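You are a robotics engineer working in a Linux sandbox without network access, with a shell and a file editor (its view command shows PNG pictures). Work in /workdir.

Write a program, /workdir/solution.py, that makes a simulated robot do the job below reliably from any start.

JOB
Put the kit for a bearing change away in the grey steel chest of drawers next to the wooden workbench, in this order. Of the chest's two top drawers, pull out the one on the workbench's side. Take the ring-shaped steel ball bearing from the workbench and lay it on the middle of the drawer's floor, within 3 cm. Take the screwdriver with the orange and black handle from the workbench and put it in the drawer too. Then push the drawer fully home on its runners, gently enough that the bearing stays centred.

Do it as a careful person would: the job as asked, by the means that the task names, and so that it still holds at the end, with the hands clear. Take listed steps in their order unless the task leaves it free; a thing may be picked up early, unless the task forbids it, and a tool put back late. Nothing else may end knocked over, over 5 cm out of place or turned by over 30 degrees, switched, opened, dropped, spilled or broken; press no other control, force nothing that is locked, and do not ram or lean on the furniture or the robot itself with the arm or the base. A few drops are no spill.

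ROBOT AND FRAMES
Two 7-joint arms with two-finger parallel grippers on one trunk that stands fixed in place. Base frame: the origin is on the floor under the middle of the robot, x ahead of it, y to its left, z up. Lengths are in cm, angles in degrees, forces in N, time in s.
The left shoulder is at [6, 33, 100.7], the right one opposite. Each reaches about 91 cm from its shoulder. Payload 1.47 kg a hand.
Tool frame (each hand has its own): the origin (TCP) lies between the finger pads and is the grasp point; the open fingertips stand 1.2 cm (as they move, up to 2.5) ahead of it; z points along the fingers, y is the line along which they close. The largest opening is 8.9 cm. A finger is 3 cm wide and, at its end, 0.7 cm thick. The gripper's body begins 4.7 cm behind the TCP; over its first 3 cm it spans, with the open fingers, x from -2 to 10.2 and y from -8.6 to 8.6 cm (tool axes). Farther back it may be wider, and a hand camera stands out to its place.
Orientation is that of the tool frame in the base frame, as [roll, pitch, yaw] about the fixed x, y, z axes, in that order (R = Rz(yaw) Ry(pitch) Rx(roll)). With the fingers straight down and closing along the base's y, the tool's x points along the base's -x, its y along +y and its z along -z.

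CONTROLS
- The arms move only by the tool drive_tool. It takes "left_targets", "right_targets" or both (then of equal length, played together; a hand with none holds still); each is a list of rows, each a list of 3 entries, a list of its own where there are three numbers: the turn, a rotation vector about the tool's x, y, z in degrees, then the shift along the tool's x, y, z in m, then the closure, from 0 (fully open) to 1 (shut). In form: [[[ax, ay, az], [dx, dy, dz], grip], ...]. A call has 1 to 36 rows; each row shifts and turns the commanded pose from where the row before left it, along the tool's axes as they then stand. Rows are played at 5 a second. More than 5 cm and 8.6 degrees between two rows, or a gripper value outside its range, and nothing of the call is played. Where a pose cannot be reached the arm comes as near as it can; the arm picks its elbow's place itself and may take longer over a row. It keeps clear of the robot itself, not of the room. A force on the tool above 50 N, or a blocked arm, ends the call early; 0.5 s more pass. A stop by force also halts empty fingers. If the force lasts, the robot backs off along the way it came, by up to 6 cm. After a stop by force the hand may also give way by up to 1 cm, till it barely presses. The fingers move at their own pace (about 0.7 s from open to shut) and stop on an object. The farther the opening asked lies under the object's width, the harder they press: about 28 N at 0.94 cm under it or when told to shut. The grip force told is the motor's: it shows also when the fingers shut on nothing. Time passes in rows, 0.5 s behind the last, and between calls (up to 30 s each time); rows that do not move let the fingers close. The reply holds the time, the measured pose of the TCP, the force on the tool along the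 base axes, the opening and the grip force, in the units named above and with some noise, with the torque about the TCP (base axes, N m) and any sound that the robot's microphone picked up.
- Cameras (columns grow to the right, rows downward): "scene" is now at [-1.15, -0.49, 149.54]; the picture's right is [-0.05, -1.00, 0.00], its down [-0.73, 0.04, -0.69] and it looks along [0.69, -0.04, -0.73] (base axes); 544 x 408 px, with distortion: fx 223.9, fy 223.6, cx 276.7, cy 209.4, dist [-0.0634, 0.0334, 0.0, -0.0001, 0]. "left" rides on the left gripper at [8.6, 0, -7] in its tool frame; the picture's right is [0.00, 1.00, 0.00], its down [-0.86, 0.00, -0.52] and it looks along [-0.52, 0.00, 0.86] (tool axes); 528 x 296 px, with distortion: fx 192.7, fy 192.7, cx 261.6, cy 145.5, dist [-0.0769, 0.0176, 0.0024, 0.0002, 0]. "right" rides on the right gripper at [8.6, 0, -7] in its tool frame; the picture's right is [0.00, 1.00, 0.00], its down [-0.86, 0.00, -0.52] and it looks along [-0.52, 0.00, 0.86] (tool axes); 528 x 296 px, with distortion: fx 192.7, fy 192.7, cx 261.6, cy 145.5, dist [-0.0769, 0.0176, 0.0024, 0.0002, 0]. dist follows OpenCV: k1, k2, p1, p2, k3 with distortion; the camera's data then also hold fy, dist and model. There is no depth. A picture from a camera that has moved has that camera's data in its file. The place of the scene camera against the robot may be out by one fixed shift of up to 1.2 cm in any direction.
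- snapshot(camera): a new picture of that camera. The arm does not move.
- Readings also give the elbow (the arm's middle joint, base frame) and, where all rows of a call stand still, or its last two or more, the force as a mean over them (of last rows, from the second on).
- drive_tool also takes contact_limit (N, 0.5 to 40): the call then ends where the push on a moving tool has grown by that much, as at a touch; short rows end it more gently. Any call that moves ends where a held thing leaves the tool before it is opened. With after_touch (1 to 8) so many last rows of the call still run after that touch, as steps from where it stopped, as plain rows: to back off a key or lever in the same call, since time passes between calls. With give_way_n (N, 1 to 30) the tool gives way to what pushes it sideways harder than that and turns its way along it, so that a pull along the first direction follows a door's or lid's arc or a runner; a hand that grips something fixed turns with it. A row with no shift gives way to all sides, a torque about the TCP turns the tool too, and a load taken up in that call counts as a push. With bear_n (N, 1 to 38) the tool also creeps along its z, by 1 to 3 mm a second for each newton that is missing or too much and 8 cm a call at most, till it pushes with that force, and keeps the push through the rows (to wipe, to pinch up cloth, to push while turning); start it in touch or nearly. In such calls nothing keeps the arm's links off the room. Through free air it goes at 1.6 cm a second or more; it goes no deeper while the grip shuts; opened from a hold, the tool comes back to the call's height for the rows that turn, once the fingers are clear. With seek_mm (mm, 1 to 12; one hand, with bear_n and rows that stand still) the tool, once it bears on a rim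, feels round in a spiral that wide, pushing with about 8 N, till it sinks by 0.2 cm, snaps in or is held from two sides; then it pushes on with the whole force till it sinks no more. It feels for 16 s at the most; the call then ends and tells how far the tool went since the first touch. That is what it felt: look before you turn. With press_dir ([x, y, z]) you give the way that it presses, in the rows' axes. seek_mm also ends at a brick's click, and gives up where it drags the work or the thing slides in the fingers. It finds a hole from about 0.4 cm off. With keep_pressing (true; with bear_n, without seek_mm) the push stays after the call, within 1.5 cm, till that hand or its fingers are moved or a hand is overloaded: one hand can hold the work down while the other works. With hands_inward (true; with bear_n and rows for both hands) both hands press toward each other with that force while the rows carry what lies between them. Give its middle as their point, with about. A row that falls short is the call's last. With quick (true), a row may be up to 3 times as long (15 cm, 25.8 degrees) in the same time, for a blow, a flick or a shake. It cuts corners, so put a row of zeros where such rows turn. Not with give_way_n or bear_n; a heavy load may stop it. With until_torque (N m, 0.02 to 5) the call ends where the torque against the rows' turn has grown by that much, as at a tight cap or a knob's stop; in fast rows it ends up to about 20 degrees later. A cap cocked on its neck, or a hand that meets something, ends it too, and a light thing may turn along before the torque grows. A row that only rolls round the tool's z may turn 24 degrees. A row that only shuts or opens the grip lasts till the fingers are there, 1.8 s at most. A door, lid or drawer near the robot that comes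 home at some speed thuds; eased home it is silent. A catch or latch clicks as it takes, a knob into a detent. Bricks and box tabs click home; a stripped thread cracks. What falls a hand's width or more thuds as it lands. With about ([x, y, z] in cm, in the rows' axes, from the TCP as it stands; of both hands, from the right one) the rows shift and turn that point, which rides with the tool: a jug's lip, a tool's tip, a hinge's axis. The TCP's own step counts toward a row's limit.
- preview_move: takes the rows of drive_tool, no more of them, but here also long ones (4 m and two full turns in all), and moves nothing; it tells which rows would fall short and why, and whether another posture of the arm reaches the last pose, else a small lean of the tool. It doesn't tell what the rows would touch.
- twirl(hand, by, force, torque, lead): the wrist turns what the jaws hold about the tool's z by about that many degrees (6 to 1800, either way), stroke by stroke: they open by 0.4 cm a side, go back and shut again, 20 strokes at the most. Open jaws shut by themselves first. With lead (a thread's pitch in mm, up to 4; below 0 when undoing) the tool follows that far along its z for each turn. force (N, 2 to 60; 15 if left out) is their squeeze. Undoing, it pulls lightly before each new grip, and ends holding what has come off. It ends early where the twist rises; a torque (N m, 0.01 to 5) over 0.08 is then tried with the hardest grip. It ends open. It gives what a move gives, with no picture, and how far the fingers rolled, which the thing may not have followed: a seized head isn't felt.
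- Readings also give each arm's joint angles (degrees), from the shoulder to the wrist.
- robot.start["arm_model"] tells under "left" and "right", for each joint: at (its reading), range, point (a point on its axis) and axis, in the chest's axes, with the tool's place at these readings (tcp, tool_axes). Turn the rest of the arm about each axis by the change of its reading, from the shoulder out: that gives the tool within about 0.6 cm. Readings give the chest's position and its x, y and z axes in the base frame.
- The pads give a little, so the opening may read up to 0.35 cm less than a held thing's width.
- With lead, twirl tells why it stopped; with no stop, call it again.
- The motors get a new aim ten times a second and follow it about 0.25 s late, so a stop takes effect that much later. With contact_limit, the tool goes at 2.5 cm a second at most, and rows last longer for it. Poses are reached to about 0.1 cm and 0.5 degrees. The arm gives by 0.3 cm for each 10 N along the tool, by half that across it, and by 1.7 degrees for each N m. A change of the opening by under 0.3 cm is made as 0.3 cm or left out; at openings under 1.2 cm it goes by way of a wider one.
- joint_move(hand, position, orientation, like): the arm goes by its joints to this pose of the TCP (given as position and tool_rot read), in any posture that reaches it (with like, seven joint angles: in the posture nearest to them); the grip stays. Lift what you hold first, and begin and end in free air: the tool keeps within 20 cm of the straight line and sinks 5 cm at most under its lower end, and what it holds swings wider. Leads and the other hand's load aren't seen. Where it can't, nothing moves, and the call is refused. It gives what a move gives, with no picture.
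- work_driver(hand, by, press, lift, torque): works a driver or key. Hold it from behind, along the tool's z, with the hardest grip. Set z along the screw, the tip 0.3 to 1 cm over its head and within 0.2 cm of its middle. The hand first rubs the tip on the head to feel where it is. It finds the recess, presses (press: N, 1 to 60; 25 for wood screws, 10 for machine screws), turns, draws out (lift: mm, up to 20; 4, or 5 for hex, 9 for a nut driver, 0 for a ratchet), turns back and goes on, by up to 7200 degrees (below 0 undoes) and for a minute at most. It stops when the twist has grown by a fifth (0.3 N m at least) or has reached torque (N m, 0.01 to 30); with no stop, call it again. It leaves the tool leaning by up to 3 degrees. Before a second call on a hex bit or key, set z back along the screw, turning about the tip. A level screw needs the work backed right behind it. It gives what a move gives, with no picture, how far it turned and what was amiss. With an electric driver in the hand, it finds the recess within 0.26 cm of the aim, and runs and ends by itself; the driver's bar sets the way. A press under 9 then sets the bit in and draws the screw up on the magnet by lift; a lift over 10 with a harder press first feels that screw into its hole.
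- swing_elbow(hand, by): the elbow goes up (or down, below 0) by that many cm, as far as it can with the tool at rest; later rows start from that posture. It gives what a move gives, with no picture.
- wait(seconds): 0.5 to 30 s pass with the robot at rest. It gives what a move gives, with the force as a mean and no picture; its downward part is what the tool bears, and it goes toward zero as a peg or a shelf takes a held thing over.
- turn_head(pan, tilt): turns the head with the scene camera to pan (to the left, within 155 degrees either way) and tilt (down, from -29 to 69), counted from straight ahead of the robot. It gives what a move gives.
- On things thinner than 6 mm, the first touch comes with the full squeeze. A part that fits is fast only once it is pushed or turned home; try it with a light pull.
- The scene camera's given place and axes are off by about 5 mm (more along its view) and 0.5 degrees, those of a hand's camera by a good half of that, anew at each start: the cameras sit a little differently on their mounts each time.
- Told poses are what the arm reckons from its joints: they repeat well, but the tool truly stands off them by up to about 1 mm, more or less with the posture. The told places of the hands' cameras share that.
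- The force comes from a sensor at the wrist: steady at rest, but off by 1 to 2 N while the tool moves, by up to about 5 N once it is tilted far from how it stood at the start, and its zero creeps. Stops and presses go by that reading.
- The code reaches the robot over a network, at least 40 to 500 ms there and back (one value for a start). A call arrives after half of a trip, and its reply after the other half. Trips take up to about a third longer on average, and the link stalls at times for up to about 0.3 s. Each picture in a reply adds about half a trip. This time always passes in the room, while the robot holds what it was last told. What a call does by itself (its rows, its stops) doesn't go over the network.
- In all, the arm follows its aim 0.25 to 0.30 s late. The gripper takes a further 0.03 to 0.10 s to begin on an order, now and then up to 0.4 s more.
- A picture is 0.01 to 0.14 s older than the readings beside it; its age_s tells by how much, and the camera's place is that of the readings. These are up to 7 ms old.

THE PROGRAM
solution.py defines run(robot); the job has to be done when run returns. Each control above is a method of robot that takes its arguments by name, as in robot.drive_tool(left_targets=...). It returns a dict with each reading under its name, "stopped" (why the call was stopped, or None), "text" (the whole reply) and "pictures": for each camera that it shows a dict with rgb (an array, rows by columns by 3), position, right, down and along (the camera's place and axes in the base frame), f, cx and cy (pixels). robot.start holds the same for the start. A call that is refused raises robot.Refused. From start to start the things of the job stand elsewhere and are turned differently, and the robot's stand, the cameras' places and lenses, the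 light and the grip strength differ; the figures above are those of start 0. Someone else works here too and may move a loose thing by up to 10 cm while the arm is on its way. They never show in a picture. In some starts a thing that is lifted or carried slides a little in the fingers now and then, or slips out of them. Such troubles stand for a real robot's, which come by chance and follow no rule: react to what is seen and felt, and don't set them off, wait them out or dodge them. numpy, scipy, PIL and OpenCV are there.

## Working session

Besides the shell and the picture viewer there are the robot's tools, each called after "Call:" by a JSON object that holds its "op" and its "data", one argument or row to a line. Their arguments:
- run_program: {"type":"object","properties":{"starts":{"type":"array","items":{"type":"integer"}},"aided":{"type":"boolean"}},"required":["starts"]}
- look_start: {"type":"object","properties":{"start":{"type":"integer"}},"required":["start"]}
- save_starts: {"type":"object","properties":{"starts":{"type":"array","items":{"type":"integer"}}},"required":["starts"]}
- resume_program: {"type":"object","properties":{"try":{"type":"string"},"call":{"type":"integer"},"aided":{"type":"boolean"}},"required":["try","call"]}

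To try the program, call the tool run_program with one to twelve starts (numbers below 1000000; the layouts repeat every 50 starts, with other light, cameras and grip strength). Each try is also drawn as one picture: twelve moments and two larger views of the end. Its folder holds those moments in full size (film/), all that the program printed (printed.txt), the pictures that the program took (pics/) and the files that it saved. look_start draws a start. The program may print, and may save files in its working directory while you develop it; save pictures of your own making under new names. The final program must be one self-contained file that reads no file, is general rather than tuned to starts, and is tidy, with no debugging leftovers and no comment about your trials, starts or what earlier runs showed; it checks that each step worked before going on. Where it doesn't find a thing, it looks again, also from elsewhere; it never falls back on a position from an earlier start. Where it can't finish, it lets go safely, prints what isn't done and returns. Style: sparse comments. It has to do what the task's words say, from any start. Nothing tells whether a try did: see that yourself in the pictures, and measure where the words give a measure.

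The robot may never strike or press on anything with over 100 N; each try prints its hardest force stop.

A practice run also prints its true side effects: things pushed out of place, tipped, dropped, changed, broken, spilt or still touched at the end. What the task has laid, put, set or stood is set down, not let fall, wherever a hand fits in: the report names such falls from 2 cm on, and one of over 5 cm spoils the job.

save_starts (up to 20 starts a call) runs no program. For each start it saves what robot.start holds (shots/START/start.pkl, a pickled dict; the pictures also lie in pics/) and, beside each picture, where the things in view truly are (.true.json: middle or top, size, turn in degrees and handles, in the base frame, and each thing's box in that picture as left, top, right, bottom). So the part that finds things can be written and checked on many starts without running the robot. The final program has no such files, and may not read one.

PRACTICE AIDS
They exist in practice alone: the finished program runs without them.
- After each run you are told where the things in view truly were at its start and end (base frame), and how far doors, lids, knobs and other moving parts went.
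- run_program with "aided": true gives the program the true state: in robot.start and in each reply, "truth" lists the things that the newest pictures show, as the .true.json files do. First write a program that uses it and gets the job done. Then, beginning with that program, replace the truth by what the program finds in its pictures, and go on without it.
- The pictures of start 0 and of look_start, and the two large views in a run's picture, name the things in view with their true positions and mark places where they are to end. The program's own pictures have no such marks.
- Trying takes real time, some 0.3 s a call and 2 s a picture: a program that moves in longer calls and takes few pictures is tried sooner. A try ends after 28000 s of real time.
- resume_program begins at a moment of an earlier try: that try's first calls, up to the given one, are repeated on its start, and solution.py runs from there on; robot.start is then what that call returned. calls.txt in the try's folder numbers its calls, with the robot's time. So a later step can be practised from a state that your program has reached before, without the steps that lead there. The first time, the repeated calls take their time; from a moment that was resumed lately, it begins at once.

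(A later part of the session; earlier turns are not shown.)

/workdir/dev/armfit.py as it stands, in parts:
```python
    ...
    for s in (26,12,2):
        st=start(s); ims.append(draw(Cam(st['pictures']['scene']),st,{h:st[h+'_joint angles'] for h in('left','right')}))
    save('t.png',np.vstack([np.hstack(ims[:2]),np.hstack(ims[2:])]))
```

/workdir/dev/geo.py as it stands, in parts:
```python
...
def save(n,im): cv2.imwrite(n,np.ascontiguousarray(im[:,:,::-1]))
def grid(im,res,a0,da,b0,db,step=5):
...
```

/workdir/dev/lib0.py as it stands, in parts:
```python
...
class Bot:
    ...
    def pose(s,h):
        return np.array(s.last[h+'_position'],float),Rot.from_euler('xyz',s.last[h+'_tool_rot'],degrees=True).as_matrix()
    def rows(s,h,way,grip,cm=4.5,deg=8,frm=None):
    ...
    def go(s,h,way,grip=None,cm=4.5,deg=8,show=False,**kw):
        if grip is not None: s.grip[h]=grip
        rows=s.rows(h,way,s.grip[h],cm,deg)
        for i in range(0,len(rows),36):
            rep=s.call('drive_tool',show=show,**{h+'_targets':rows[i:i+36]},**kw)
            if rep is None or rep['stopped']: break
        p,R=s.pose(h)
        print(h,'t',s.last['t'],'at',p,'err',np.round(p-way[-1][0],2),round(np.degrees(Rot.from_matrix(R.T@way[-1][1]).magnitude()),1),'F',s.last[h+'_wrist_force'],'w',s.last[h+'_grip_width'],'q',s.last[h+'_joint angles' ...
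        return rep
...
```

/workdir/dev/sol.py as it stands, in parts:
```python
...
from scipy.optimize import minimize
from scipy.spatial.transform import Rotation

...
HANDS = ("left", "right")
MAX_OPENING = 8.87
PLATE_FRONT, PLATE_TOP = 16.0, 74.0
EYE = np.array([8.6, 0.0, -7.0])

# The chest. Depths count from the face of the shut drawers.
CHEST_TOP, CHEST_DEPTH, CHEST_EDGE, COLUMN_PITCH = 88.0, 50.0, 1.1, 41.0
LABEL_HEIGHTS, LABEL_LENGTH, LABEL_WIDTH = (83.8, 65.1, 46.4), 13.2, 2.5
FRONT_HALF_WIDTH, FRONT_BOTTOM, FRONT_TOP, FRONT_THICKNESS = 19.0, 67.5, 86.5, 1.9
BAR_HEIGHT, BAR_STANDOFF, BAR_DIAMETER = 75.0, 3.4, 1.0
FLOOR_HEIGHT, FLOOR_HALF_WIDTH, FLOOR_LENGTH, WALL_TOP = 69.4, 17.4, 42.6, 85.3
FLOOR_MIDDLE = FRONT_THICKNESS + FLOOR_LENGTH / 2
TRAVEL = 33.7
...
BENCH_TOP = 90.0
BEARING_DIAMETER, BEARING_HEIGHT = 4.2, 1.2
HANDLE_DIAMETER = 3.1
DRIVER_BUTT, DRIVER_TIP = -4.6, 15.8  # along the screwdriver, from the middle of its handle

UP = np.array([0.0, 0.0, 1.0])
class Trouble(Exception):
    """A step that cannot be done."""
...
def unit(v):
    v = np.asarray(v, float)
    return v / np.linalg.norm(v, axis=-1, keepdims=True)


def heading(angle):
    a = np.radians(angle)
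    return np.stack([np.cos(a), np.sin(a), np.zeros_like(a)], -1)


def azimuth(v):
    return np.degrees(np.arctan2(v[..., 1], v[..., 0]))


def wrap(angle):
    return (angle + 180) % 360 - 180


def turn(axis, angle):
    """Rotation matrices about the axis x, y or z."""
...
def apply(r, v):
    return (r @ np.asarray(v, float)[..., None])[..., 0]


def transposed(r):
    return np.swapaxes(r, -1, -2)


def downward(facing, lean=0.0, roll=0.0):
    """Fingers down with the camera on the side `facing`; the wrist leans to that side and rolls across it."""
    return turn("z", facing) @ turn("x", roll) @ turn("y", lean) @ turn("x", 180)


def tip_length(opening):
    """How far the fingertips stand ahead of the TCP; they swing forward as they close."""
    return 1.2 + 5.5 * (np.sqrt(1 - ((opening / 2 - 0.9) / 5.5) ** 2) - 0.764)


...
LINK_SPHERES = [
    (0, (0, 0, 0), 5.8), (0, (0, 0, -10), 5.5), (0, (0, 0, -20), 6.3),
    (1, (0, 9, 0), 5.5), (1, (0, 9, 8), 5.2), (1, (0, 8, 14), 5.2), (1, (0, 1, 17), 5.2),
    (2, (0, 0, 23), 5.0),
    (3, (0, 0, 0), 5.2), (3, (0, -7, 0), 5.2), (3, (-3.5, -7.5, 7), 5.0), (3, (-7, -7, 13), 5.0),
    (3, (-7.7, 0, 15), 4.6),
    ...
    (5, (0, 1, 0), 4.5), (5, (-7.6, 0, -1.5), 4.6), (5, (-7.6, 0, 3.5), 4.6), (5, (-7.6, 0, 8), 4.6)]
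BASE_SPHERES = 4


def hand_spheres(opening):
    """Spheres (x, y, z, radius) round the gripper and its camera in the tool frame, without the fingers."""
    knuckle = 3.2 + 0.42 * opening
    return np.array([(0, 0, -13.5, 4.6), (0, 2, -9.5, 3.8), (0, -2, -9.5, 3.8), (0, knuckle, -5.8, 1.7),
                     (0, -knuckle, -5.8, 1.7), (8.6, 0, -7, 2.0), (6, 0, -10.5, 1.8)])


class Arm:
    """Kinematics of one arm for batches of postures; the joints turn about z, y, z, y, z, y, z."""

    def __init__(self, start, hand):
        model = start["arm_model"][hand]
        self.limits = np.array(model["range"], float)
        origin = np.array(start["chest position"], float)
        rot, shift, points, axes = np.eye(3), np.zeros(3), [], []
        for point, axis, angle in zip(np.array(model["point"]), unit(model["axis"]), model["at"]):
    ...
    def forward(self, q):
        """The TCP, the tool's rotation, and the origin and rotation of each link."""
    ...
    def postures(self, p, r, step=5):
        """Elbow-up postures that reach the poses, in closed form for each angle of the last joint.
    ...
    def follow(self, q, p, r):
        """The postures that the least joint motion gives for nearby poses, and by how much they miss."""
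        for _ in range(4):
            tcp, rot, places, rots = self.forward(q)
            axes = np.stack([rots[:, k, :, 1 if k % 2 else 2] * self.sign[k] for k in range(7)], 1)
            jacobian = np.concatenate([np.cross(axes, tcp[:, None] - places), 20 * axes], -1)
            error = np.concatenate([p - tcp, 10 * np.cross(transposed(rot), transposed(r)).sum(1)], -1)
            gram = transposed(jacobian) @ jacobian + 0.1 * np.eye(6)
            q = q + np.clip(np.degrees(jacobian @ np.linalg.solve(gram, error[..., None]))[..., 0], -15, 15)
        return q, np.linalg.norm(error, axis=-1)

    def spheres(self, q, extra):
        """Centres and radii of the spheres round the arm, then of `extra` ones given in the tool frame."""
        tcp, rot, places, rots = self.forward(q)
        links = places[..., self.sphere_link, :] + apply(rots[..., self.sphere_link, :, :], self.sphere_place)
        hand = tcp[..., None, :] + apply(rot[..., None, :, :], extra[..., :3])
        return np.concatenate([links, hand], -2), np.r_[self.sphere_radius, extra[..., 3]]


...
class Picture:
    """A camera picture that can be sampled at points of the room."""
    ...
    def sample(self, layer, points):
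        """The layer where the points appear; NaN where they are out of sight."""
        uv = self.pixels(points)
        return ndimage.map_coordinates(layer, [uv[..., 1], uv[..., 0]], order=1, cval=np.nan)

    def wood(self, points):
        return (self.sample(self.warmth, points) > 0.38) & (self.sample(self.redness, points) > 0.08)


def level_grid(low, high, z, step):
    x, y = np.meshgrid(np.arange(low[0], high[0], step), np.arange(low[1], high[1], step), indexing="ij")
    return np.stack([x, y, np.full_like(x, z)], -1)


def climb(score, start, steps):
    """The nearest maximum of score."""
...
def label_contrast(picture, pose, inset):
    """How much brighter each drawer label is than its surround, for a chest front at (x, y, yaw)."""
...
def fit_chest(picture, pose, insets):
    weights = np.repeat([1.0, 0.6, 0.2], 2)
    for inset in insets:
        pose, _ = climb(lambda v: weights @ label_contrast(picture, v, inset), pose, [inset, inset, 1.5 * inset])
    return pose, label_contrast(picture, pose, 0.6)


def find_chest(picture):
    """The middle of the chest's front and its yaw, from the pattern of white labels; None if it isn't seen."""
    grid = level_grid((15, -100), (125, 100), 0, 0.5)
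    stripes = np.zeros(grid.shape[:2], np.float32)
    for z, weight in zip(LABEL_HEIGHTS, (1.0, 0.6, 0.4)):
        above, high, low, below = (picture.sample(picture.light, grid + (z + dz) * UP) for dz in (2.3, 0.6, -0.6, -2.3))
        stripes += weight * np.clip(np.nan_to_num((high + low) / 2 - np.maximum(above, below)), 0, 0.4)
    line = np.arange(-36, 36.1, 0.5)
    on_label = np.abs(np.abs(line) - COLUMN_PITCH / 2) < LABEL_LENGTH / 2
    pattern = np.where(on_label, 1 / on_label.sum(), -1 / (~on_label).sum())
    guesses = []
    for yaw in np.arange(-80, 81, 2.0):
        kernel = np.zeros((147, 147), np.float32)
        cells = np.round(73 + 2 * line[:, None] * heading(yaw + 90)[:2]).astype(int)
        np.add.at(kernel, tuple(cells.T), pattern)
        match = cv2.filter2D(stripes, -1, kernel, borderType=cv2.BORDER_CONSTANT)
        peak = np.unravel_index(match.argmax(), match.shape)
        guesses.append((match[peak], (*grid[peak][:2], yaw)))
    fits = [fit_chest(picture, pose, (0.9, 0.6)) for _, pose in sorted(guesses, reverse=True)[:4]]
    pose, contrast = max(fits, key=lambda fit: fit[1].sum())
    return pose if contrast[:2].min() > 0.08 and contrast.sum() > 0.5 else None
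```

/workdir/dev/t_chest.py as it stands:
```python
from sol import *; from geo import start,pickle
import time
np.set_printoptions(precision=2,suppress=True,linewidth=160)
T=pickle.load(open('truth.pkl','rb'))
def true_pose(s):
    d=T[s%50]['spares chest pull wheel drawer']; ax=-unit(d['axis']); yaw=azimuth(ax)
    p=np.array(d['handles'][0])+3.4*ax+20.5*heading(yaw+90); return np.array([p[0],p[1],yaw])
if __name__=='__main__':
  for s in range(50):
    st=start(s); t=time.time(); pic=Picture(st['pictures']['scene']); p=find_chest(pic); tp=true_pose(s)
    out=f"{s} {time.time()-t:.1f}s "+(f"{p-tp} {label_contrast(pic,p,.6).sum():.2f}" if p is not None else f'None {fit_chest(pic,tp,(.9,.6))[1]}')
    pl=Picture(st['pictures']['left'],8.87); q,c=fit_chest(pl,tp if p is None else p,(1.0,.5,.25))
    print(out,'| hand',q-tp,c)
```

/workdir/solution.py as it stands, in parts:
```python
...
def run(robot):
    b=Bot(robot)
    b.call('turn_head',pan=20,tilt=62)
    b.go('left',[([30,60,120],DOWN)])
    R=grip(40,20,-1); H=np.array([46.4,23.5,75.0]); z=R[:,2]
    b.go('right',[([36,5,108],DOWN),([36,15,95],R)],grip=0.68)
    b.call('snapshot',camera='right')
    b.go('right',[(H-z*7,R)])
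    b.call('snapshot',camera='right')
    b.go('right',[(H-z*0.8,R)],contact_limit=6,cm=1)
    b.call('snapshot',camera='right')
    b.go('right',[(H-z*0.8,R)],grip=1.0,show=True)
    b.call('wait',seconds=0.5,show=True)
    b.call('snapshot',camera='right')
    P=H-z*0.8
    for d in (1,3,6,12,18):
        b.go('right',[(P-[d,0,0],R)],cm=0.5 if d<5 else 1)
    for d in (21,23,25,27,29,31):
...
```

View /workdir/dev/t.png

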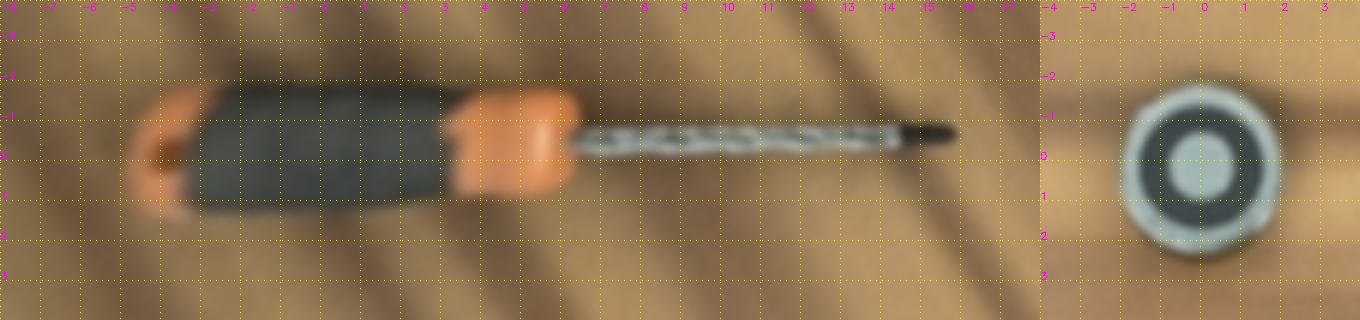

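```bash
cd /workdir; sed -i 's/88.0, 50.0, 1.1, 41.0/88.0, 50.0, 1.1, 40.0/' src/a_head.py; cat >> src/c_vision.py <<'E'
def refine_chest(picture, pose):
    """The chest's pose from a near view, given a rough one; None if the labels don't fit."""
    shifts = [pose + [*(a * heading(pose[2]) + b * heading(pose[2] + 90))[:2], 0]
              for a in np.arange(-4.5, 4.6, 0.5) for b in np.arange(-3, 3.1, 1.0)]
    start = max(shifts, key=lambda v: label_contrast(picture, v, 0.7)[:4].sum())
    pose, contrast = fit_chest(picture, start, (0.6, 0.25))
    return pose if contrast[:2].max() > 0.15 and contrast[2:4].max() > 0.1 else None


Sighting = namedtuple("Sighting", "place yaw score")  # place lies on the surface, under the ring or handle


def peaks(values, window, count):
    values = np.nan_to_num(values, nan=-9)
    found = np.argwhere((values == ndimage.maximum_filter(values, window)) & (values > 0))
    return [tuple(i) for i in found[np.argsort(-values[tuple(found.T)])[:count]]]


def bearing_match(picture, places):
    """How well a light hub, a dark seal and a light rim show in each of 12 directions."""
    spokes = heading(np.arange(0, 360, 30.0))
    top = places[..., None, :] + BEARING_HEIGHT * UP
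    hub, seal, rim = (picture.sample(picture.light, top + r * spokes) for r in (0.45, 1.18, 1.83))
    return np.nan_to_num(hub - seal), np.nan_to_num(rim - seal)


def find_bearing(picture, grid, inside):
    def rough(places):
        hub, rim = bearing_match(picture, places)
        return np.sort(np.minimum(hub, 2 * rim + 0.1), -1)[..., 1:5].mean(-1)

    def fine(v):
        hub, rim = bearing_match(picture, np.array([*v, height]))
        return np.minimum(hub, 1).mean() + np.minimum(rim, 1).mean() - hub.std()

    height = grid[0, 0, 2]
    match = np.zeros(inside.shape)
    match[inside] = rough(grid[inside])
    found = []
    for peak in peaks(match, 9, 6):
        place = np.array([*climb(fine, grid[peak][:2], [0.15, 0.15])[0], height])
        face = place + BEARING_HEIGHT * UP + np.multiply.outer([0.4, 1.1, 1.6], heading(np.arange(0, 360, 30.0)))
        around = place + 3.6 * heading(np.arange(0, 360, 30.0))
        warmth = np.nan_to_num(picture.sample(picture.warmth, face), nan=1).mean()
        on_wood = picture.wood(around).mean() > 0.5
        if warmth < (np.nanmedian(picture.sample(picture.warmth, around)) - 0.25 if on_wood else 0.35):
            found.append(Sighting(place, 0.0, float(rough(place))))
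    return max(found, key=lambda s: s.score, default=None)


def driver_parts(picture, poses, height):
    """Colour contrasts between the parts of a screwdriver that lies at (x, y, yaw)."""
    along = heading(poses[..., 2])[..., None, :]
    middle = np.concatenate([poses[..., :2], np.full(poses.shape[:-1] + (1,), height + HANDLE_DIAMETER / 2)], -1)
    sight = picture.eye - middle[..., None, :]
    facing = unit(sight - np.sum(sight * along, -1, keepdims=True) * along)
    across = np.cross(along, facing)

    def mean(layer, lengths, offsets, radius):
        s, t = (v.reshape(-1, 1) for v in np.meshgrid(lengths, offsets))
        points = middle[..., None, :] + s * along + t * across + np.sqrt(np.maximum(radius ** 2 - t * t, 0)) * facing
        values = picture.sample(layer, points)
        seen = np.isfinite(values).sum(-1)
        return np.where(seen > 0.3 * len(s), np.nansum(values, -1) / np.maximum(seen, 1), np.nan)

    red, light, warm = picture.redness, picture.light, picture.warmth
    grip, collar, shaft = np.linspace(-2.6, 2.8, 9), np.linspace(3.6, 5.6, 5), np.linspace(7.5, 13.5, 9)
    grip_red, collar_red = mean(red, grip, [-0.9, 0, 0.9], 1.5), mean(red, collar, [-0.8, 0, 0.8], 1.3)
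    parts = {
        "collar": collar_red - grip_red,
        "butt": mean(red, [-4.0, -3.5], [-1, -0.6, 0.6, 1], 1.5) - grip_red,
        "orange": collar_red - mean(red, collar, [-2.1, -1.7, 1.7, 2.1], 0),
        "dark": mean(light, collar, [-0.8, 0, 0.8], 1.3) - mean(light, grip, [-0.9, 0, 0.9], 1.5),
        "outline": mean(light, grip[:7], [-1.9, 1.9], 0) - mean(light, grip[:7], [-1.2, 1.2], 1.55),
        "shaft": (mean(warm, shaft, [-0.9, 0.9], 0) - mean(warm, shaft, [-0.1, 0.1], 0)
                  + np.abs(mean(light, shaft, [-0.1, 0.1], 0) - mean(light, shaft, [-0.7, 0.7], 0)))}
    return {name: np.nan_to_num(value) for name, value in parts.items()}


def find_screwdriver(picture, grid, inside):
    def match(poses):
        p = driver_parts(picture, poses, height)
        return (p["collar"] + 0.5 * p["butt"] + 1.5 * p["orange"] + 0.3 * np.minimum(p["dark"], 1)
                + 0.3 * np.clip(p["outline"], -0.5, 0.7) + 0.4 * np.minimum(p["shaft"], 0.7))

    height, step = grid[0, 0, 2], grid[1, 0, 0] - grid[0, 0, 0]
    red = np.nan_to_num(picture.sample(picture.redness, grid + 2.3 * UP))
    orange = ndimage.gaussian_filter(red, 0.6 / step) - ndimage.gaussian_filter(red, 2.5 / step)
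    yaws = np.arange(0, 360, 6.0)
    starts = []
    for peak in peaks(orange * inside, int(3 / step), 14):
        poses = np.column_stack([(grid[peak] - 4.6 * heading(yaws))[:, :2], yaws])
        values = match(poses)
        starts.append((values.max(), tuple(poses[values.argmax()])))
    found = []
    for _, start in sorted(starts, reverse=True)[:4]:
        pose, score = climb(match, start, [0.4, 0.4, 3])
        p = driver_parts(picture, pose, height)
        if p["collar"] > 0.2 and p["orange"] > 0.06 and p["dark"] > 0.1:
            found.append(Sighting(np.array([pose[0], pose[1], height]), wrap(pose[2]), score))
    return max(found, key=lambda s: s.score, default=None)


E
cat src/a_head.py src/b_arm.py src/c_vision.py > dev/sol.py; cd dev; cat > t_things.py <<'E'
from sol import *; from geo import start,pickle,json
import time,sys
np.set_printoptions(precision=1,suppress=True,linewidth=160)
T=pickle.load(open('truth.pkl','rb'))
from t_chest import true_pose
for s in range(50):
    st=start(s); out=f'{s:2d}'; tp=true_pose(s); ax=heading(tp[2]); lf=heading(tp[2]+90); t=time.time()
    for cam in('scene','right'):
        pic=Picture(st['pictures'][cam],None if cam=='scene' else 8.87)
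        g=level_grid((15,-90),(110,30),90,0.3); a=(g-[tp[0],tp[1],0])@ax; l=(g-[tp[0],tp[1],0])@lf
        inside=(a>-28)&(a<50)&(l<-46)&(np.linalg.norm(g-[6,-33,100],axis=-1)<95)
        b=find_bearing(pic,g,inside); w=find_screwdriver(pic,g,inside)
        tb=T[s]['ball bearing']['centre']; tw=T[s]['cross screwdriver']
        out+=' | B '+(f"{np.linalg.norm(b.place[:2]-tb[:2]):4.1f} {b.score:.2f}" if b else '---------')
        out+=' S '+(f"{np.linalg.norm(w.place[:2]-tw['handles'][0][:2]):4.1f} {wrap(w.yaw-tw['yaw']):4.0f} {w.score:.2f}" if w else '--------------')
    print(out,f'{time.time()-t:.1f}s')
E
python3 t_things.py
```

```text
 0 | B  1.2 0.77 S 64.5  178 1.49 | B  0.2 0.65 S 56.3  156 1.57 2.0s
 1 | B  0.9 0.72 S 30.8 -174 1.59 | B  0.4 0.78 S 31.9   -2 1.71 1.6s
 2 | B  0.6 0.64 S 29.2    9 1.10 | B  0.4 0.52 S 28.0  -25 1.89 1.8s
 3 | B  0.6 0.76 S 37.5 -174 1.62 | B 26.0 0.02 S 31.8   82 1.25 1.7s
 4 | B  0.9 0.72 S 38.1 -157 1.45 | B  0.1 0.56 S 40.0  -75 1.56 1.6s
 5 | B  1.3 0.62 S 27.1  -78 1.62 | B  0.4 0.76 S 27.7    7 1.59 1.6s
 6 | B  0.8 0.72 S 48.5  -73 1.61 | B  0.5 0.76 S 55.8   63 1.73 1.5s
 7 | B 41.5 0.06 S 56.9 -171 1.46 | B  0.7 0.75 S 55.9 -158 1.64 1.4s
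 8 | B  0.3 0.82 S 26.0  -62 1.57 | B  0.1 0.72 S 24.3  -72 1.50 1.5s
 9 | B  2.0 0.43 S 49.3 -134 1.45 | B  2.9 0.12 S 44.3  160 1.67 1.5s
10 | B  2.2 0.65 S 45.8  -61 1.64 | B  0.8 0.60 S 44.2  -60 1.75 1.4s
11 | B  0.5 0.55 S 36.7 -110 1.38 | B  0.2 0.60 S 32.1  -78 1.71 1.6s
12 | B  8.2 0.05 S 54.6  180 1.27 | B  0.6 0.52 S  2.0    0 1.22 1.1s
13 | B  0.4 0.80 S 30.3   19 1.58 | B  0.1 0.88 S 23.1  -95 1.49 1.5s
14 | B  1.0 0.64 S 32.4  108 1.56 | B  0.2 0.77 S 37.9 -162 1.85 1.5s
15 | B  1.3 0.58 S 45.5  146 1.62 | B  0.1 0.66 S 45.7 -142 1.79 1.5s
16 | B  1.9 0.80 S 41.7  157 1.53 | B  0.2 0.87 S 38.3 -118 1.58 1.4s
17 | B  1.7 0.76 S 26.3  -11 1.62 | B  0.3 0.83 S 25.2  -25 1.73 1.6s
18 | B  2.0 0.67 S 35.0 -119 1.34 | B  0.7 0.93 S 32.8   66 1.37 1.5s
19 | B  1.4 0.46 S 38.2 -168 1.04 | B  0.4 0.85 S 35.9 -139 1.88 1.4s
20 | B  2.1 0.50 S 53.5  -76 1.14 | B 28.6 0.13 S 52.9  -92 1.84 1.4s
21 | B  1.0 0.50 S 33.3  -84 1.52 | B  0.6 0.60 S 29.7  -67 1.77 1.5s
22 | B  1.0 0.86 S 37.7  145 1.40 | B  0.4 0.72 S 32.8 -145 1.14 1.5s
23 | B  1.7 0.70 S 21.9  103 1.45 | B  0.7 0.81 S 18.6  156 1.74 1.5s
24 | B  1.8 0.72 S 41.2 -135 1.72 | B  0.4 0.62 S 29.3 -157 1.49 1.5s
25 | B  2.7 0.22 S 54.6 -129 1.12 | B  2.1 0.04 S 54.8 -163 1.90 1.5s
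26 | B  0.4 0.19 S 47.8   27 1.41 | B 25.7 0.06 S 49.8  149 1.68 1.5s
27 | B  0.5 0.34 S 47.6  -92 1.52 | B  1.0 0.66 S 41.5  -35 1.24 1.3s
28 | B  1.3 0.78 S 48.8  163 1.49 | B  0.3 0.46 S 51.3  173 1.49 1.4s
29 | B  1.1 0.44 S 40.7 -117 1.36 | B  0.2 0.68 S 35.4  -52 1.83 1.5s
30 | B  0.5 0.66 S 42.6  -44 1.55 | B  0.7 0.65 S 36.3  -84 1.55 1.6s
31 | B  2.4 0.67 S 29.7 -157 1.57 | B  0.2 0.84 S 25.9   80 1.10 1.6s
32 | B  1.1 0.42 S 40.3   66 1.56 | B  0.2 0.95 S  0.8   -2 1.48 1.5s
33 | B  0.7 0.47 S 40.3    1 1.18 | B  0.2 0.95 S 35.7  -76 1.82 1.5s
34 | B  0.5 0.56 S 45.8    2 1.12 | B  0.2 0.61 S 40.1  -65 1.64 1.5s
35 | B  1.2 0.87 S 41.5   62 1.59 | B  0.1 0.48 S 40.8  148 1.58 1.5s
36 | B  1.0 0.72 S 28.8    6 1.63 | B  0.9 0.58 S 27.9   13 1.50 1.5s
37 | B  0.4 0.76 S  0.8   -0 1.15 | B  0.4 0.92 S 42.2 -169 1.95 1.4s
38 | B  0.9 0.82 S 30.4   61 1.59 | B  0.2 0.73 S 38.4 -172 1.92 1.4s
39 | B  0.8 0.85 S 27.1   27 1.30 | B  0.1 0.57 S 11.5  -86 1.50 1.5s
40 | B  1.7 0.44 S 58.7  -52 1.10 | B  0.7 0.53 S 24.9  -76 1.19 1.1s
41 | B  0.3 0.66 S 58.1  -37 1.21 | B  0.2 0.73 S 43.0  -68 1.67 1.5s
42 | B  0.8 0.53 S 29.2  143 1.51 | B 21.8 -0.02 S 28.8  152 1.45 1.6s
43 | B  1.8 0.58 S 34.7 -176 1.60 | B 22.7 0.08 S 24.0 -100 1.54 1.4s
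44 | B  1.1 0.54 S 44.1  -99 1.43 | B  0.5 0.93 S 36.9  -44 1.53 1.4s
45 | B  0.6 0.49 S 60.3  -89 1.25 | B  0.8 0.37 S 38.2  -64 1.20 1.1s
46 | B  1.0 0.43 S 31.5 -161 1.39 | B 26.7 0.08 S 25.7  -96 1.61 1.5s
47 | B  1.9 0.32 S 40.2 -142 1.29 | B  0.5 0.60 S 43.3 -170 1.58 1.3s
48 | B  0.2 0.50 S 31.8   -1 1.61 | B 22.3 0.07 S 34.2  163 1.79 1.4s
49 | B  1.9 0.34 S 30.8  -41 1.58 | B  0.7 0.71 S 32.8  129 1.66 1.5s
```

```bash
cd /workdir/dev; python3 - <<'E'
from sol import *; from geo import start,pickle
from t_chest import true_pose,T
np.set_printoptions(precision=1,suppress=True,linewidth=160)
for s in (1,3,6,8,13,16):
    st=start(s); tp=true_pose(s); ax=heading(tp[2]); lf=heading(tp[2]+90)
    pic=Picture(st['pictures']['scene']); g=level_grid((15,-90),(110,30),90,0.3); a=(g-[tp[0],tp[1],0])@ax; l=(g-[tp[0],tp[1],0])@lf
    w=find_screwdriver(pic,g,(a>-28)&(a<50)&(l<-46)); tw=T[s]['cross screwdriver']
    f=lambda p:{k:round(float(v),2) for k,v in driver_parts(pic,np.array(p),90).items()}
    pose,_=climb(lambda v:sum(np.clip(x,-1,.7) for x in driver_parts(pic,v,90).values()),[*tw['handles'][0][:2],tw['yaw']],[.5,.5,3])
    print(s,'false',w.place,round(w.yaw),f([*w.place[:2],w.yaw]),'\n   true',f(pose))
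E
```

```text
1 false [38.4 -2.4 90. ] -147 {'collar': 0.71, 'butt': 0.43, 'orange': 0.25, 'dark': 0.76, 'outline': 0.22, 'shaft': 0.01} 
   true {'collar': 0.27, 'butt': 0.35, 'orange': 0.12, 'dark': 0.59, 'outline': 0.3, 'shaft': 0.23}
3 false [32.5  3.2 90. ] -40 {'collar': 0.7, 'butt': 0.25, 'orange': 0.37, 'dark': 0.72, 'outline': 0.07, 'shaft': -0.0} 
   true {'collar': 0.37, 'butt': 0.28, 'orange': 0.13, 'dark': 0.67, 'outline': 0.28, 'shaft': 0.66}
6 false [37.3  1.5 90. ] -150 {'collar': 0.71, 'butt': 0.43, 'orange': 0.24, 'dark': 0.85, 'outline': 0.26, 'shaft': 0.01} 
   true {'collar': 0.23, 'butt': 0.32, 'orange': 0.1, 'dark': 0.62, 'outline': 0.28, 'shaft': 0.7}
8 false [35.3 -1.6 90. ] -124 {'collar': 0.82, 'butt': 0.47, 'orange': 0.1, 'dark': 1.08, 'outline': 0.19, 'shaft': 0.03} 
   true {'collar': 0.25, 'butt': 0.36, 'orange': 0.08, 'dark': 0.52, 'outline': 0.32, 'shaft': 0.7}
13 false [21.6 -3.3 90. ] -29 {'collar': 0.56, 'butt': -0.07, 'orange': 0.53, 'dark': 0.81, 'outline': 0.08, 'shaft': 0.0} 
   true {'collar': 0.23, 'butt': 0.35, 'orange': 0.08, 'dark': 0.52, 'outline': 0.33, 'shaft': 0.7}
16 false [35.5 -1.6 90. ] -144 {'collar': 0.72, 'butt': 0.41, 'orange': 0.23, 'dark': 0.73, 'outline': 0.18, 'shaft': -0.03} 
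   true {'collar': 0.14, 'butt': 0.21, 'orange': -0.02, 'dark': 0.3, 'outline': 0.01, 'shaft': -0.03}
```

```bash
cd /workdir/dev; python3 - <<'E'
from sol import *; from geo import start,pickle,save,Cam
from t_chest import true_pose,T
cols=[]
for s,cam in ((1,'scene'),(3,'scene'),(8,'scene'),(13,'scene'),(29,'scene'),(3,'right')):
    d=start(s)['pictures'][cam]; pic=Picture(d); tw=T[s]['cross screwdriver']; u=heading(tw['yaw']); v=heading(tw['yaw']-90)
    i,j=np.mgrid[-5:5:.1,-8:18:.1]; P=np.array(tw['handles'][0])+j[...,None]*u+i[...,None]*v
    g=lambda a,lo,hi:np.repeat(np.clip((np.nan_to_num(pic.sample(a,P))-lo)/(hi-lo)*255,0,255)[...,None],3,-1).astype(np.uint8)
    rgb=np.stack([np.nan_to_num(pic.sample(d['rgb'][...,k].astype(float),P)) for k in range(3)],-1).astype(np.uint8)
    print(s,'redness along axis',np.round(pic.sample(pic.redness,P)[:,20:160:10].max(0),2),'wood',np.round(np.nanmedian(pic.sample(pic.redness,P)),2))
    f=cv2.GaussianBlur(d['rgb'].astype(np.float32),(0,0),.5)
    cols.append(np.vstack([rgb,g(pic.redness,-.1,.7),g(pic.warmth,0,1.2),g(f[...,0]-f[...,1],0,100)]))
save('t.png',np.hstack(cols))
E
```

```text
1 redness along axis [0.29 0.48 0.52 0.54 0.3  0.28 0.26 0.31 0.3  0.44 0.49 0.41 0.29 0.28] wood 0.24
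3 redness along axis [0.36 0.47 0.36 0.31 0.31 0.31 0.3  0.29 0.28 0.41 0.5  0.47 0.54 0.43] wood 0.27
8 redness along axis [0.3  0.46 0.49 0.45 0.35 0.26 0.26 0.25 0.26 0.31 0.41 0.43 0.3  0.27] wood 0.24
13 redness along axis [0.29 0.48 0.52 0.47 0.43 0.28 0.28 0.28 0.28 0.28 0.4  0.42 0.31 0.27] wood 0.24
29 redness along axis [0.41 0.53 0.43 0.31 0.31 0.3  0.29 0.32 0.38 0.53 0.52 0.35 0.31 0.32] wood 0.28
3 redness along axis [0.31 0.45 0.37 0.27 0.28 0.28 0.26 0.26 0.28 0.37 0.43 0.4  0.49 0.32] wood 0.25
```

View /workdir/dev/t.png

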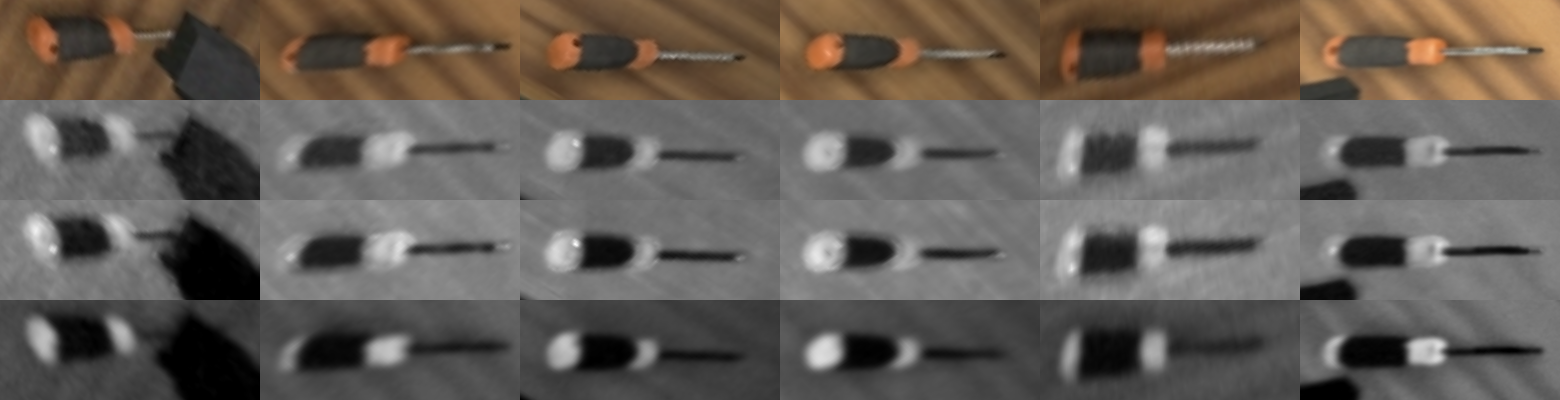

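```bash
cd /workdir; python3 - <<'E'
s=open('src/c_vision.py').read()
i=s.index('def driver_parts')
s=s[:i]+'''def driver_template():
    """Points (along, across, toward the eye) on and beside a screwdriver, and the part that each belongs to."""
    points = []
    for s in np.arange(-4.2, 5.9, 0.4):
        radius = np.interp(s, [-4.4, -3.2, 1.0, 3.2, 5.8], [1.3, 1.6, 1.6, 1.25, 1.25])
        part = "grip" if -3.0 < s < 3.2 else "orange"
        points += [(s, k * radius, radius * np.sqrt(1 - k * k), part) for k in np.linspace(-0.85, 0.85, 7)]
        points += [(s, side * (radius + gap), 0, "ground") for side in (1, -1) for gap in (0.3, 0.8)]
    for s in np.arange(7.4, 14.1, 0.4):
        points += [(s, t, 0, "shaft") for t in (-0.12, 0.12)] + [(s, t, 0, "ground") for t in (-1, -0.6, 0.6, 1)]
    parts = np.array([[p[3] == name for name in ("ground", "orange", "grip", "shaft")] for p in points], float)
    return np.array([p[:3] for p in points]), parts


DRIVER_POINTS, DRIVER_PARTS = driver_template()


def driver_match(picture, poses, height):
    """The share of the picture's variation that a screwdriver at (x, y, yaw) explains; below 0 for wrong colours."""
    along = heading(poses[..., 2])
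    middle = np.concatenate([poses[..., :2], np.full(poses.shape[:-1] + (1,), height + HANDLE_DIAMETER / 2)], -1)
    across = unit(np.cross(along, picture.eye - middle))
    points = middle[..., None, :] + DRIVER_POINTS @ np.stack([along, across, np.cross(across, along)], -2)
    red, light = np.maximum(picture.sample(picture.redness, points), -0.1), picture.sample(picture.light, points)
    seen = np.isfinite(red)
    counts = seen @ DRIVER_PARTS + 1e-6
    explained, total, means = 0, 1e-6, []
    for values in (np.nan_to_num(red), 0.25 * np.nan_to_num(light)):
        mean = values.sum(-1, keepdims=True) / counts.sum(-1, keepdims=True)
        means.append(values @ DRIVER_PARTS / counts)
        explained += np.sum(counts * (means[-1] - mean) ** 2, -1)
        total += np.sum(seen * (values - mean) ** 2, -1)
    (ground, orange, grip, shaft), (_, orange_light, grip_light, _) = (np.moveaxis(m, -1, 0) for m in means)
    faults = [0.05 - (orange - ground), 0.15 - (orange - grip), 0.12 - (orange - shaft),
              0.03 - (orange_light - grip_light), 0.4 - (counts / DRIVER_PARTS.sum(0))[..., :3].min(-1)]
    return explained / total * (0.7 + 0.3 * seen.mean(-1)) - 8 * np.maximum(faults, 0).sum(0)


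def find_screwdriver(picture, grid, inside):
    height, step = grid[0, 0, 2], grid[1, 0, 0] - grid[0, 0, 0]
    red = np.maximum(np.nan_to_num(picture.sample(picture.redness, grid + 2.3 * UP)), 0)
    red = ndimage.gaussian_filter(red, 0.4 / step)
    orange = red - ndimage.grey_opening(red, size=int(5 / step))
    yaws = np.arange(0, 360, 6.0)
    starts = []
    for peak in peaks(orange * inside, int(3 / step), 12):
        poses = np.vstack([np.column_stack([(grid[peak] - s * heading(yaws))[:, :2], yaws]) for s in (4.6, -4.0)])
        values = driver_match(picture, poses, height)
        for half in (values[:len(yaws)].argmax(), len(yaws) + values[len(yaws):].argmax()):
            starts.append((values[half], tuple(poses[half])))
    fits = [climb(lambda v: driver_match(picture, v, height), start, [0.4, 0.4, 3])
            for _, start in sorted(starts, reverse=True)[:4]]
    return max((Sighting(np.array([*pose[:2], height]), wrap(pose[2]), score) for pose, score in fits),
               key=lambda s: s.score, default=None)


'''
open('src/c_vision.py','w').write(s)
E
cat src/a_head.py src/b_arm.py src/c_vision.py > dev/sol.py; cd dev; python3 t_things.py | sed -E 's/B +[-0-9. ]+ S/S/g' | paste - - 
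```

```text
 0 | S 26.6   -1 0.41 | S 44.5   39 0.49 1.1s	 1 | S  1.4  176 0.66 | S 30.6  166 0.41 0.9s
 2 | S  0.8    0 0.66 | S  0.8 -177 0.45 0.9s	 3 | S  0.3    1 0.78 | S  1.1  -11 0.43 1.0s
 4 | S 10.9   22 0.41 | S 42.8   33 0.39 1.0s	 5 | S  0.7   -2 0.67 | S 51.6   60 0.48 0.9s
 6 | S  0.6   -2 0.67 | S 42.7 -108 0.33 1.0s	 7 | S  2.7   -5 0.52 | S 50.3 -130 0.42 1.0s
 8 | S  0.7   -2 0.71 | S  0.4   -1 0.70 0.9s	 9 | S 16.1    7 0.38 | S 46.7   66 0.51 1.0s
10 | S  2.3    1 0.72 | S 48.1  -43 0.51 0.9s	11 | S  0.7    2 0.78 | S  0.2    3 0.77 0.9s
12 | S  3.5   13 0.48 | S  1.4    1 0.76 0.7s	13 | S  0.6   -0 0.67 | S  0.3   -0 0.68 0.9s
14 | S  1.2   -0 0.73 | S 52.1   46 0.36 1.0s	15 | S  1.5    0 0.67 | S  0.1   -0 0.78 0.9s
16 | S  2.6    3 0.76 | S 40.6  125 0.51 1.0s	17 | S  1.4    0 0.73 | S  0.2    1 0.74 0.9s
18 | S  2.2   -0 0.79 | S 22.8  -65 0.22 0.9s	19 | S  1.0    1 0.77 | S  0.4    1 0.85 0.9s
20 | S 25.6   85 0.55 | S 35.2  -58 0.36 0.9s	21 | S  1.0    2 0.73 | S 56.9  -54 0.53 0.9s
22 | S 15.3  -90 0.46 | S 32.6  -84 0.46 0.9s	23 | S  1.2   -2 0.83 | S  0.6   -2 0.85 1.0s
24 | S  1.5    1 0.79 | S  0.7    1 0.83 0.9s	25 | S 21.8   36 0.57 | S 44.6   45 0.45 0.9s
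26 | S 18.7 -113 0.45 | S  0.5  175 0.67 0.9s	27 | S  0.3    2 0.76 | S  0.9    2 0.80 0.8s
28 | S  2.0    3 0.77 | S  0.7  180 0.68 1.0s	29 | S  1.1    3 0.79 | S  0.2    2 0.75 0.9s
30 | S  0.5    1 0.66 | S  0.9    1 0.65 1.0s	31 | S  2.0   -0 0.81 | S  0.2   -3 0.66 1.0s
32 | S  0.9   -0 0.76 | S  0.5   -2 0.86 1.1s	33 | S  1.2  177 0.57 | S 23.4  101 0.02 1.0s
34 | S 12.5  165 0.55 | S  0.5    0 0.62 0.9s	35 | S  1.8   -1 0.74 | S 36.5 -169 0.49 1.0s
36 | S 30.3  173 0.46 | S  1.3   -1 0.60 0.9s	37 | S  0.3   -0 0.75 | S 46.9 -159 0.50 1.0s
38 | S  1.4   -2 0.78 | S  0.2   -1 0.81 0.9s	39 | S  0.5   -1 0.72 | S  0.2   -1 0.79 0.9s
40 | S  1.0    1 0.65 | S  0.9    3 0.70 0.7s	41 | S 26.1  165 0.52 | S 46.5  -20 0.39 1.0s
42 | S  0.5    2 0.86 | S  0.0    2 0.79 1.0s	43 | S  1.9    3 0.79 | S  0.5    2 0.84 1.0s
44 | S  1.1    3 0.75 | S 27.7  -75 0.27 0.9s	45 | S  0.7    1 0.70 | S  1.0  176 0.65 0.6s
46 | S  1.1    1 0.81 | S  0.3   10 0.68 0.9s	47 | S  1.8   -2 0.75 | S 43.3 -136 0.36 0.9s
48 | S  0.0   -3 0.82 | S  0.1   -4 0.83 0.9s	49 | S  1.4  174 0.69 | S  4.9 -111 0.35 1.0s
```

```bash
cd /workdir; python3 - <<'E'
s=open('src/c_vision.py').read()
s=s.replace('''    fits = [fit_chest(picture, pose, (0.9, 0.6)) for _, pose in sorted(guesses, reverse=True)[:4]]
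    pose, contrast = max(fits, key=lambda fit: fit[1].sum())
    return pose if contrast[:2].min() > 0.08 and contrast.sum() > 0.5 else None
''','''    best = fit_chest(picture, max(guesses)[1], (0.9, 0.6))[0]
    column = np.array([*COLUMN_PITCH * heading(best[2] + 90)[:2], 0])
    fits = [fit_chest(picture, best + k * column, (0.6,)) for k in (0, 1, -1)]
    return [pose for pose, contrast in sorted(fits, key=lambda fit: -fit[1].sum())
            if contrast[:2].max() > 0.15 and contrast.sum() > 0.6]
''')
s=s.replace('''"""The middle of the chest's front and its yaw, from the pattern of white labels; None if it isn't seen."""''','''"""Poses (x, y, yaw) of the middle of the chest's front that fit the white labels, the likeliest first."""''')
s=s.replace('''    return max(found, key=lambda s: s.score, default=None)


def driver_template''','''    return max((s for s in found if s.score > 0.2), key=lambda s: s.score, default=None)


def driver_template''')
s=s.replace('''for pose, score in fits),
''','''for pose, score in fits if score > 0.58),
''')
s+='''def label_travel(picture, site):
    """How far the drawer's label stands out from the chest, or None if it isn't seen."""
    travels = np.arange(-3, TRAVEL + 3, 0.1)
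    front = site.pose()
    column = 0 if site.side > 0 else 1
    contrast = [label_contrast(picture, front - [*t * site.inward[:2], 0], 0.5)[column] for t in travels]
    return travels[np.argmax(contrast)] if max(contrast) > 0.15 else None


'''
open('src/c_vision.py','w').write(s)
s=open('src/b_arm.py').read()
s=s.replace("for _ in range(4):","for _ in range(3):")
s=s.replace('''        hand = tcp[..., None, :] + apply(rot[..., None, :, :], extra[..., :3])
        return np.concatenate([links, hand], -2), np.r_[self.sphere_radius, extra[..., 3]]''','''        hand = tcp[..., None, :] + extra[:, :3] @ transposed(rot)
        return np.concatenate([links, hand], -2), np.r_[self.sphere_radius + LINK_MARGIN, extra[:, 3]]''')
s=s.replace("BASE_SPHERES = 4\n","BASE_SPHERES, FOREARM_SPHERE, LINK_MARGIN = 3, 13, 1.0\n")
s=s.replace('''class Arm:''','''def finger_spheres(opening):
    y, z = opening / 2 + 0.4, tip_length(opening)
    return np.array([(x, side * y, z - back, 0.8) for x in (0.9, -0.9) for side in (1, -1) for back in (0.6, 3)])


class Arm:''')
open('src/b_arm.py','w').write(s)
s=open('src/a_head.py').read()
s=s.replace("from scipy.spatial.transform","from scipy.spatial import cKDTree\nfrom scipy.spatial.transform").replace("EYE = np.array([8.6, 0.0, -7.0])\n","PARKED = np.array([80.0, -62.0, -35.0, 100.0, -48.0, 125.0, -140.0])\n")
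s=s.replace("DRIVER_BUTT, DRIVER_TIP = -4.6, 15.8  # along the screwdriver, from the middle of its handle\n","TOOLS_HEIGHT = 3.4\n")
open('src/a_head.py','w').write(s)
E
cat > src/d_site.py <<'E'
# ---------------------------------------------------------------- the room

def box_distance(points, boxes):
    """Distance from points to each box (low corner, high corner); below 0 inside."""
    beyond = np.maximum(boxes[:, 0] - points[..., None, :], points[..., None, :] - boxes[:, 1])
    return np.linalg.norm(np.maximum(beyond, 0), axis=-1) + np.minimum(beyond.max(-1), 0)


STAND = np.array([[(-14, -46, 0), (PLATE_FRONT, 46, PLATE_TOP)], [(-12.5, -3.5, 0), (-5.5, 3.5, 150)],
                  [(-12, -7, 142), (4, 7, 160)]], float)


class Site:
    """The chest and the workbench. Local axes: depth into the chest, across toward the bench, and height."""

    def __init__(self, front, side):
        self.side = side
        self.pulled = 0.0
        self.bench_front = self.bench_edge = None
        self.set_pose(front)

    def set_pose(self, front):
        self.yaw = front[2]
        self.inward, self.benchward = heading(self.yaw), self.side * heading(self.yaw + 90)
        self.origin = np.array([front[0], front[1], 0]) + COLUMN_PITCH / 2 * self.benchward

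    def pose(self):
        return np.array([*(self.origin - COLUMN_PITCH / 2 * self.benchward)[:2], self.yaw])

    @classmethod
    def beside_bench(cls, picture, front):
        """The site for this pose of the chest, if a wooden top adjoins it on one side."""
        depth, across = np.meshgrid(np.arange(-45, 45, 0.5), np.arange(0, 70, 0.5), indexing="ij")
        for side in (-1, 1):
            site = cls(front, side)
            wood = picture.wood(site.at(depth, across, BENCH_TOP))
            wood = ndimage.binary_opening(wood, iterations=2)
            if wood[:, 80:].mean() < 0.3:
                continue
            site.bench_front = depth[np.argmax(wood[:, 80:].mean(1) > 0.4), 0]
            site.bench_edge = across[0, np.argmax(wood[depth[:, 0] > site.bench_front].mean(0) > 0.4)]
            if FRONT_HALF_WIDTH - 2 < site.bench_edge < 45:
                return site
        return None

    def at(self, depth, across, height):
        return self.origin + np.stack(np.broadcast_arrays(depth, across, height), -1) @ self.axes()

    def axes(self):
        return np.array([self.inward, self.benchward, UP])

    def local(self, points):
        return (points - self.origin) @ self.axes().T

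    def floor_middle(self):
        return self.at(FLOOR_MIDDLE - self.pulled, 0, FLOOR_HEIGHT)

    def room_to_pull(self):
        """How far the drawer can come out before its runners end or its front nears the robot's stand."""
        corners = self.at(0, np.array([-1, 1]) * FRONT_HALF_WIDTH, 0)
        return min(TRAVEL - 1.2, (corners[:, 0].min() - PLATE_FRONT - 0.8) / self.inward[0])

    def on_surface(self, points, height, margin=0.0):
        """Which points lie over the bench, the chest's top, the drawer's floor or the robot's stand."""
        depth, across, _ = np.moveaxis(self.local(points), -1, 0)
        if height == BENCH_TOP:
            return (depth > self.bench_front + margin) & (depth < CHEST_DEPTH - 2) & (across > self.bench_edge + margin)
        if height == CHEST_TOP:
            return (depth > CHEST_EDGE + margin) & (depth < 30) & (np.abs(across - 7) < 13 - margin)
        if height == FLOOR_HEIGHT:
            return ((np.abs(depth + self.pulled - FLOOR_MIDDLE) < FLOOR_LENGTH / 2 - margin)
                    & (np.abs(across) < FLOOR_HALF_WIDTH - margin))
        return (points[..., 0] < PLATE_FRONT - margin) & (points[..., 0] > 0) & (np.abs(points[..., 1]) < 24)

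    def boxes(self):
        half, far, front = COLUMN_PITCH / 2, -1.5 * COLUMN_PITCH, -self.pulled
        return np.array([
            [(self.bench_front, self.bench_edge, 0), (CHEST_DEPTH, 200, BENCH_TOP)],
            [(CHEST_EDGE, far, WALL_TOP), (CHEST_DEPTH, half, CHEST_TOP)],
            [(10, far, CHEST_TOP), (CHEST_DEPTH, 0, CHEST_TOP + 9)],  # what stands on the chest
            [(-BAR_STANDOFF, far, 0), (CHEST_DEPTH, -half, FRONT_TOP)],
            [(front, -half, 0), (CHEST_DEPTH, half, FLOOR_HEIGHT)],
            [(front, -FRONT_HALF_WIDTH, FRONT_BOTTOM), (front + FRONT_THICKNESS, FRONT_HALF_WIDTH, FRONT_TOP)],
            [(front, FLOOR_HALF_WIDTH, 0), (CHEST_DEPTH, FRONT_HALF_WIDTH, WALL_TOP)],
            [(front, -FRONT_HALF_WIDTH, 0), (CHEST_DEPTH, -FLOOR_HALF_WIDTH, WALL_TOP)],
            [(CHEST_DEPTH, -200, 0), (200, 200, 300)]], float)  # the wall

    def distance(self, points):
        return np.minimum(box_distance(self.local(points), self.boxes()).min(-1), box_distance(points, STAND).min(-1))


class Clutter:
    """Other things that lie on a surface, as points under them."""

    def __init__(self, points, top):
        self.tree = cKDTree(np.vstack([np.reshape(points, (-1, 3))[:, :2], [1e3, 1e3]]))
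        self.top = top

    def distance(self, points):
        flat = self.tree.query(points[..., :2], distance_upper_bound=15)[0]
        return np.hypot(np.minimum(flat, 15), np.maximum(points[..., 2] - self.top, 0))


def bench_clutter(picture, site, own=None):
    """What isn't wood on the bench, apart from the points `own`."""
    depth, across = np.meshgrid(np.arange(site.bench_front + 2.5, CHEST_DEPTH - 4, 0.4),
                                np.arange(site.bench_edge + 2.5, site.bench_edge + 75, 0.4), indexing="ij")
    points = site.at(depth, across, BENCH_TOP + 0.7)
    warmth, redness = picture.sample(picture.warmth, points), picture.sample(picture.redness, points)
    wood = picture.wood(points)
    if not wood.any():
        return Clutter([], BENCH_TOP)
    other = (warmth < 0.5 * np.median(warmth[wood])) | (np.abs(redness - np.median(redness[wood])) > 0.15)
    points = points[ndimage.binary_opening(other, np.ones((2, 2)))]
    if own is not None:
        points = points[Clutter(own, 1e3).distance(points) > 3.4]
    return Clutter(points, BENCH_TOP + TOOLS_HEIGHT)


# ---------------------------------------------------------------- the kit and how it is held

Style = namedtuple("Style", "lean flip")  # what stays the same between taking a thing and putting it down


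class Kit:
    """A thing to put away; `body` holds points along it from its grip point, each with a radius."""

    def __init__(self, name, find, width, grip_height, grip_shift, body, leans, rolls, flips):
        self.name, self.find, self.width = name, find, width
        self.grip_height, self.grip_shift, self.body = grip_height, grip_shift, np.array(body, float)
        self.styles = [Style(lean, flip) for lean in leans for flip in flips]
        self.rolls = rolls
        self.is_round = len(body) == 1
        self.opening = width + 2.6

    def outline(self, place, yaw):
        return place + (self.grip_shift + self.body[:, :1]) * heading(yaw)

    def grasp(self, place, yaw, style, roll):
        """The tool's pose on the thing, with the lowest corner of the fingers just clear of the surface."""
        r = downward(yaw + style.flip, style.lean, roll)
        point = place + self.grip_shift * heading(yaw) + self.grip_height * UP - 0.02 * style.lean * r[:, 0]
        corner = 1.5 * abs(r[2, 0]) + (self.width / 2 + 0.7) * abs(r[2, 1])
        reach = (point[2] - place[2] - 0.15 - corner) / -r[2, 2]
        return point + (reach - tip_length(self.width)) * r[:, 2], r

    def held_spheres(self, style):
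        p, r = self.grasp(np.zeros(3), 0.0, style, 0.0)
        return np.column_stack([(self.outline(self.grip_height * UP, 0.0) - p) @ r, self.body[:, 1]])

    def is_held(self, opening):
        return self.width - 0.9 < opening < self.width + 0.5


BEARING = Kit("ball bearing", find_bearing, BEARING_DIAMETER, 0.8, 0.0, [(0, 2.1)],
              leans=(0, 10, -10, 17, -17, 24, -24, 30, -30), rolls=(0,), flips=(0,))
SCREWDRIVER = Kit("screwdriver", find_screwdriver, 3.2, HANDLE_DIAMETER / 2, 0.5,
                  [(-3.6, 1.7), (0, 1.7), (3.8, 1.5), (7.5, 0.5), (11, 0.5), (14.8, 0.5)],
                  leans=(0, 13, -13, 26, -26, -38), rolls=(0, 9, -9, 18, -18), flips=(0, 180))


E
cat > src/e_plan.py <<'E'
# ---------------------------------------------------------------- planning

Plan = namedtuple("Plan", "score hand route first last tag")  # first, last: the postures at the route's ends
ENTRY_HEIGHT = 103.0
CARRY_HEIGHT = 99.5


def stack(routes):
    return (np.array([[pose[0] for pose in route] for route in routes]),
            np.array([[pose[1] for pose in route] for route in routes]))


class Planner:
    """Rates routes of one hand, which are lists of poses joined by straight moves."""

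    def __init__(self, hand, arms, other_posture, site, opening, low=None, clutter=None):
        self.hand, self.arm, self.site, self.clutter = hand, arms[hand], site, clutter
        body = hand_spheres(opening)
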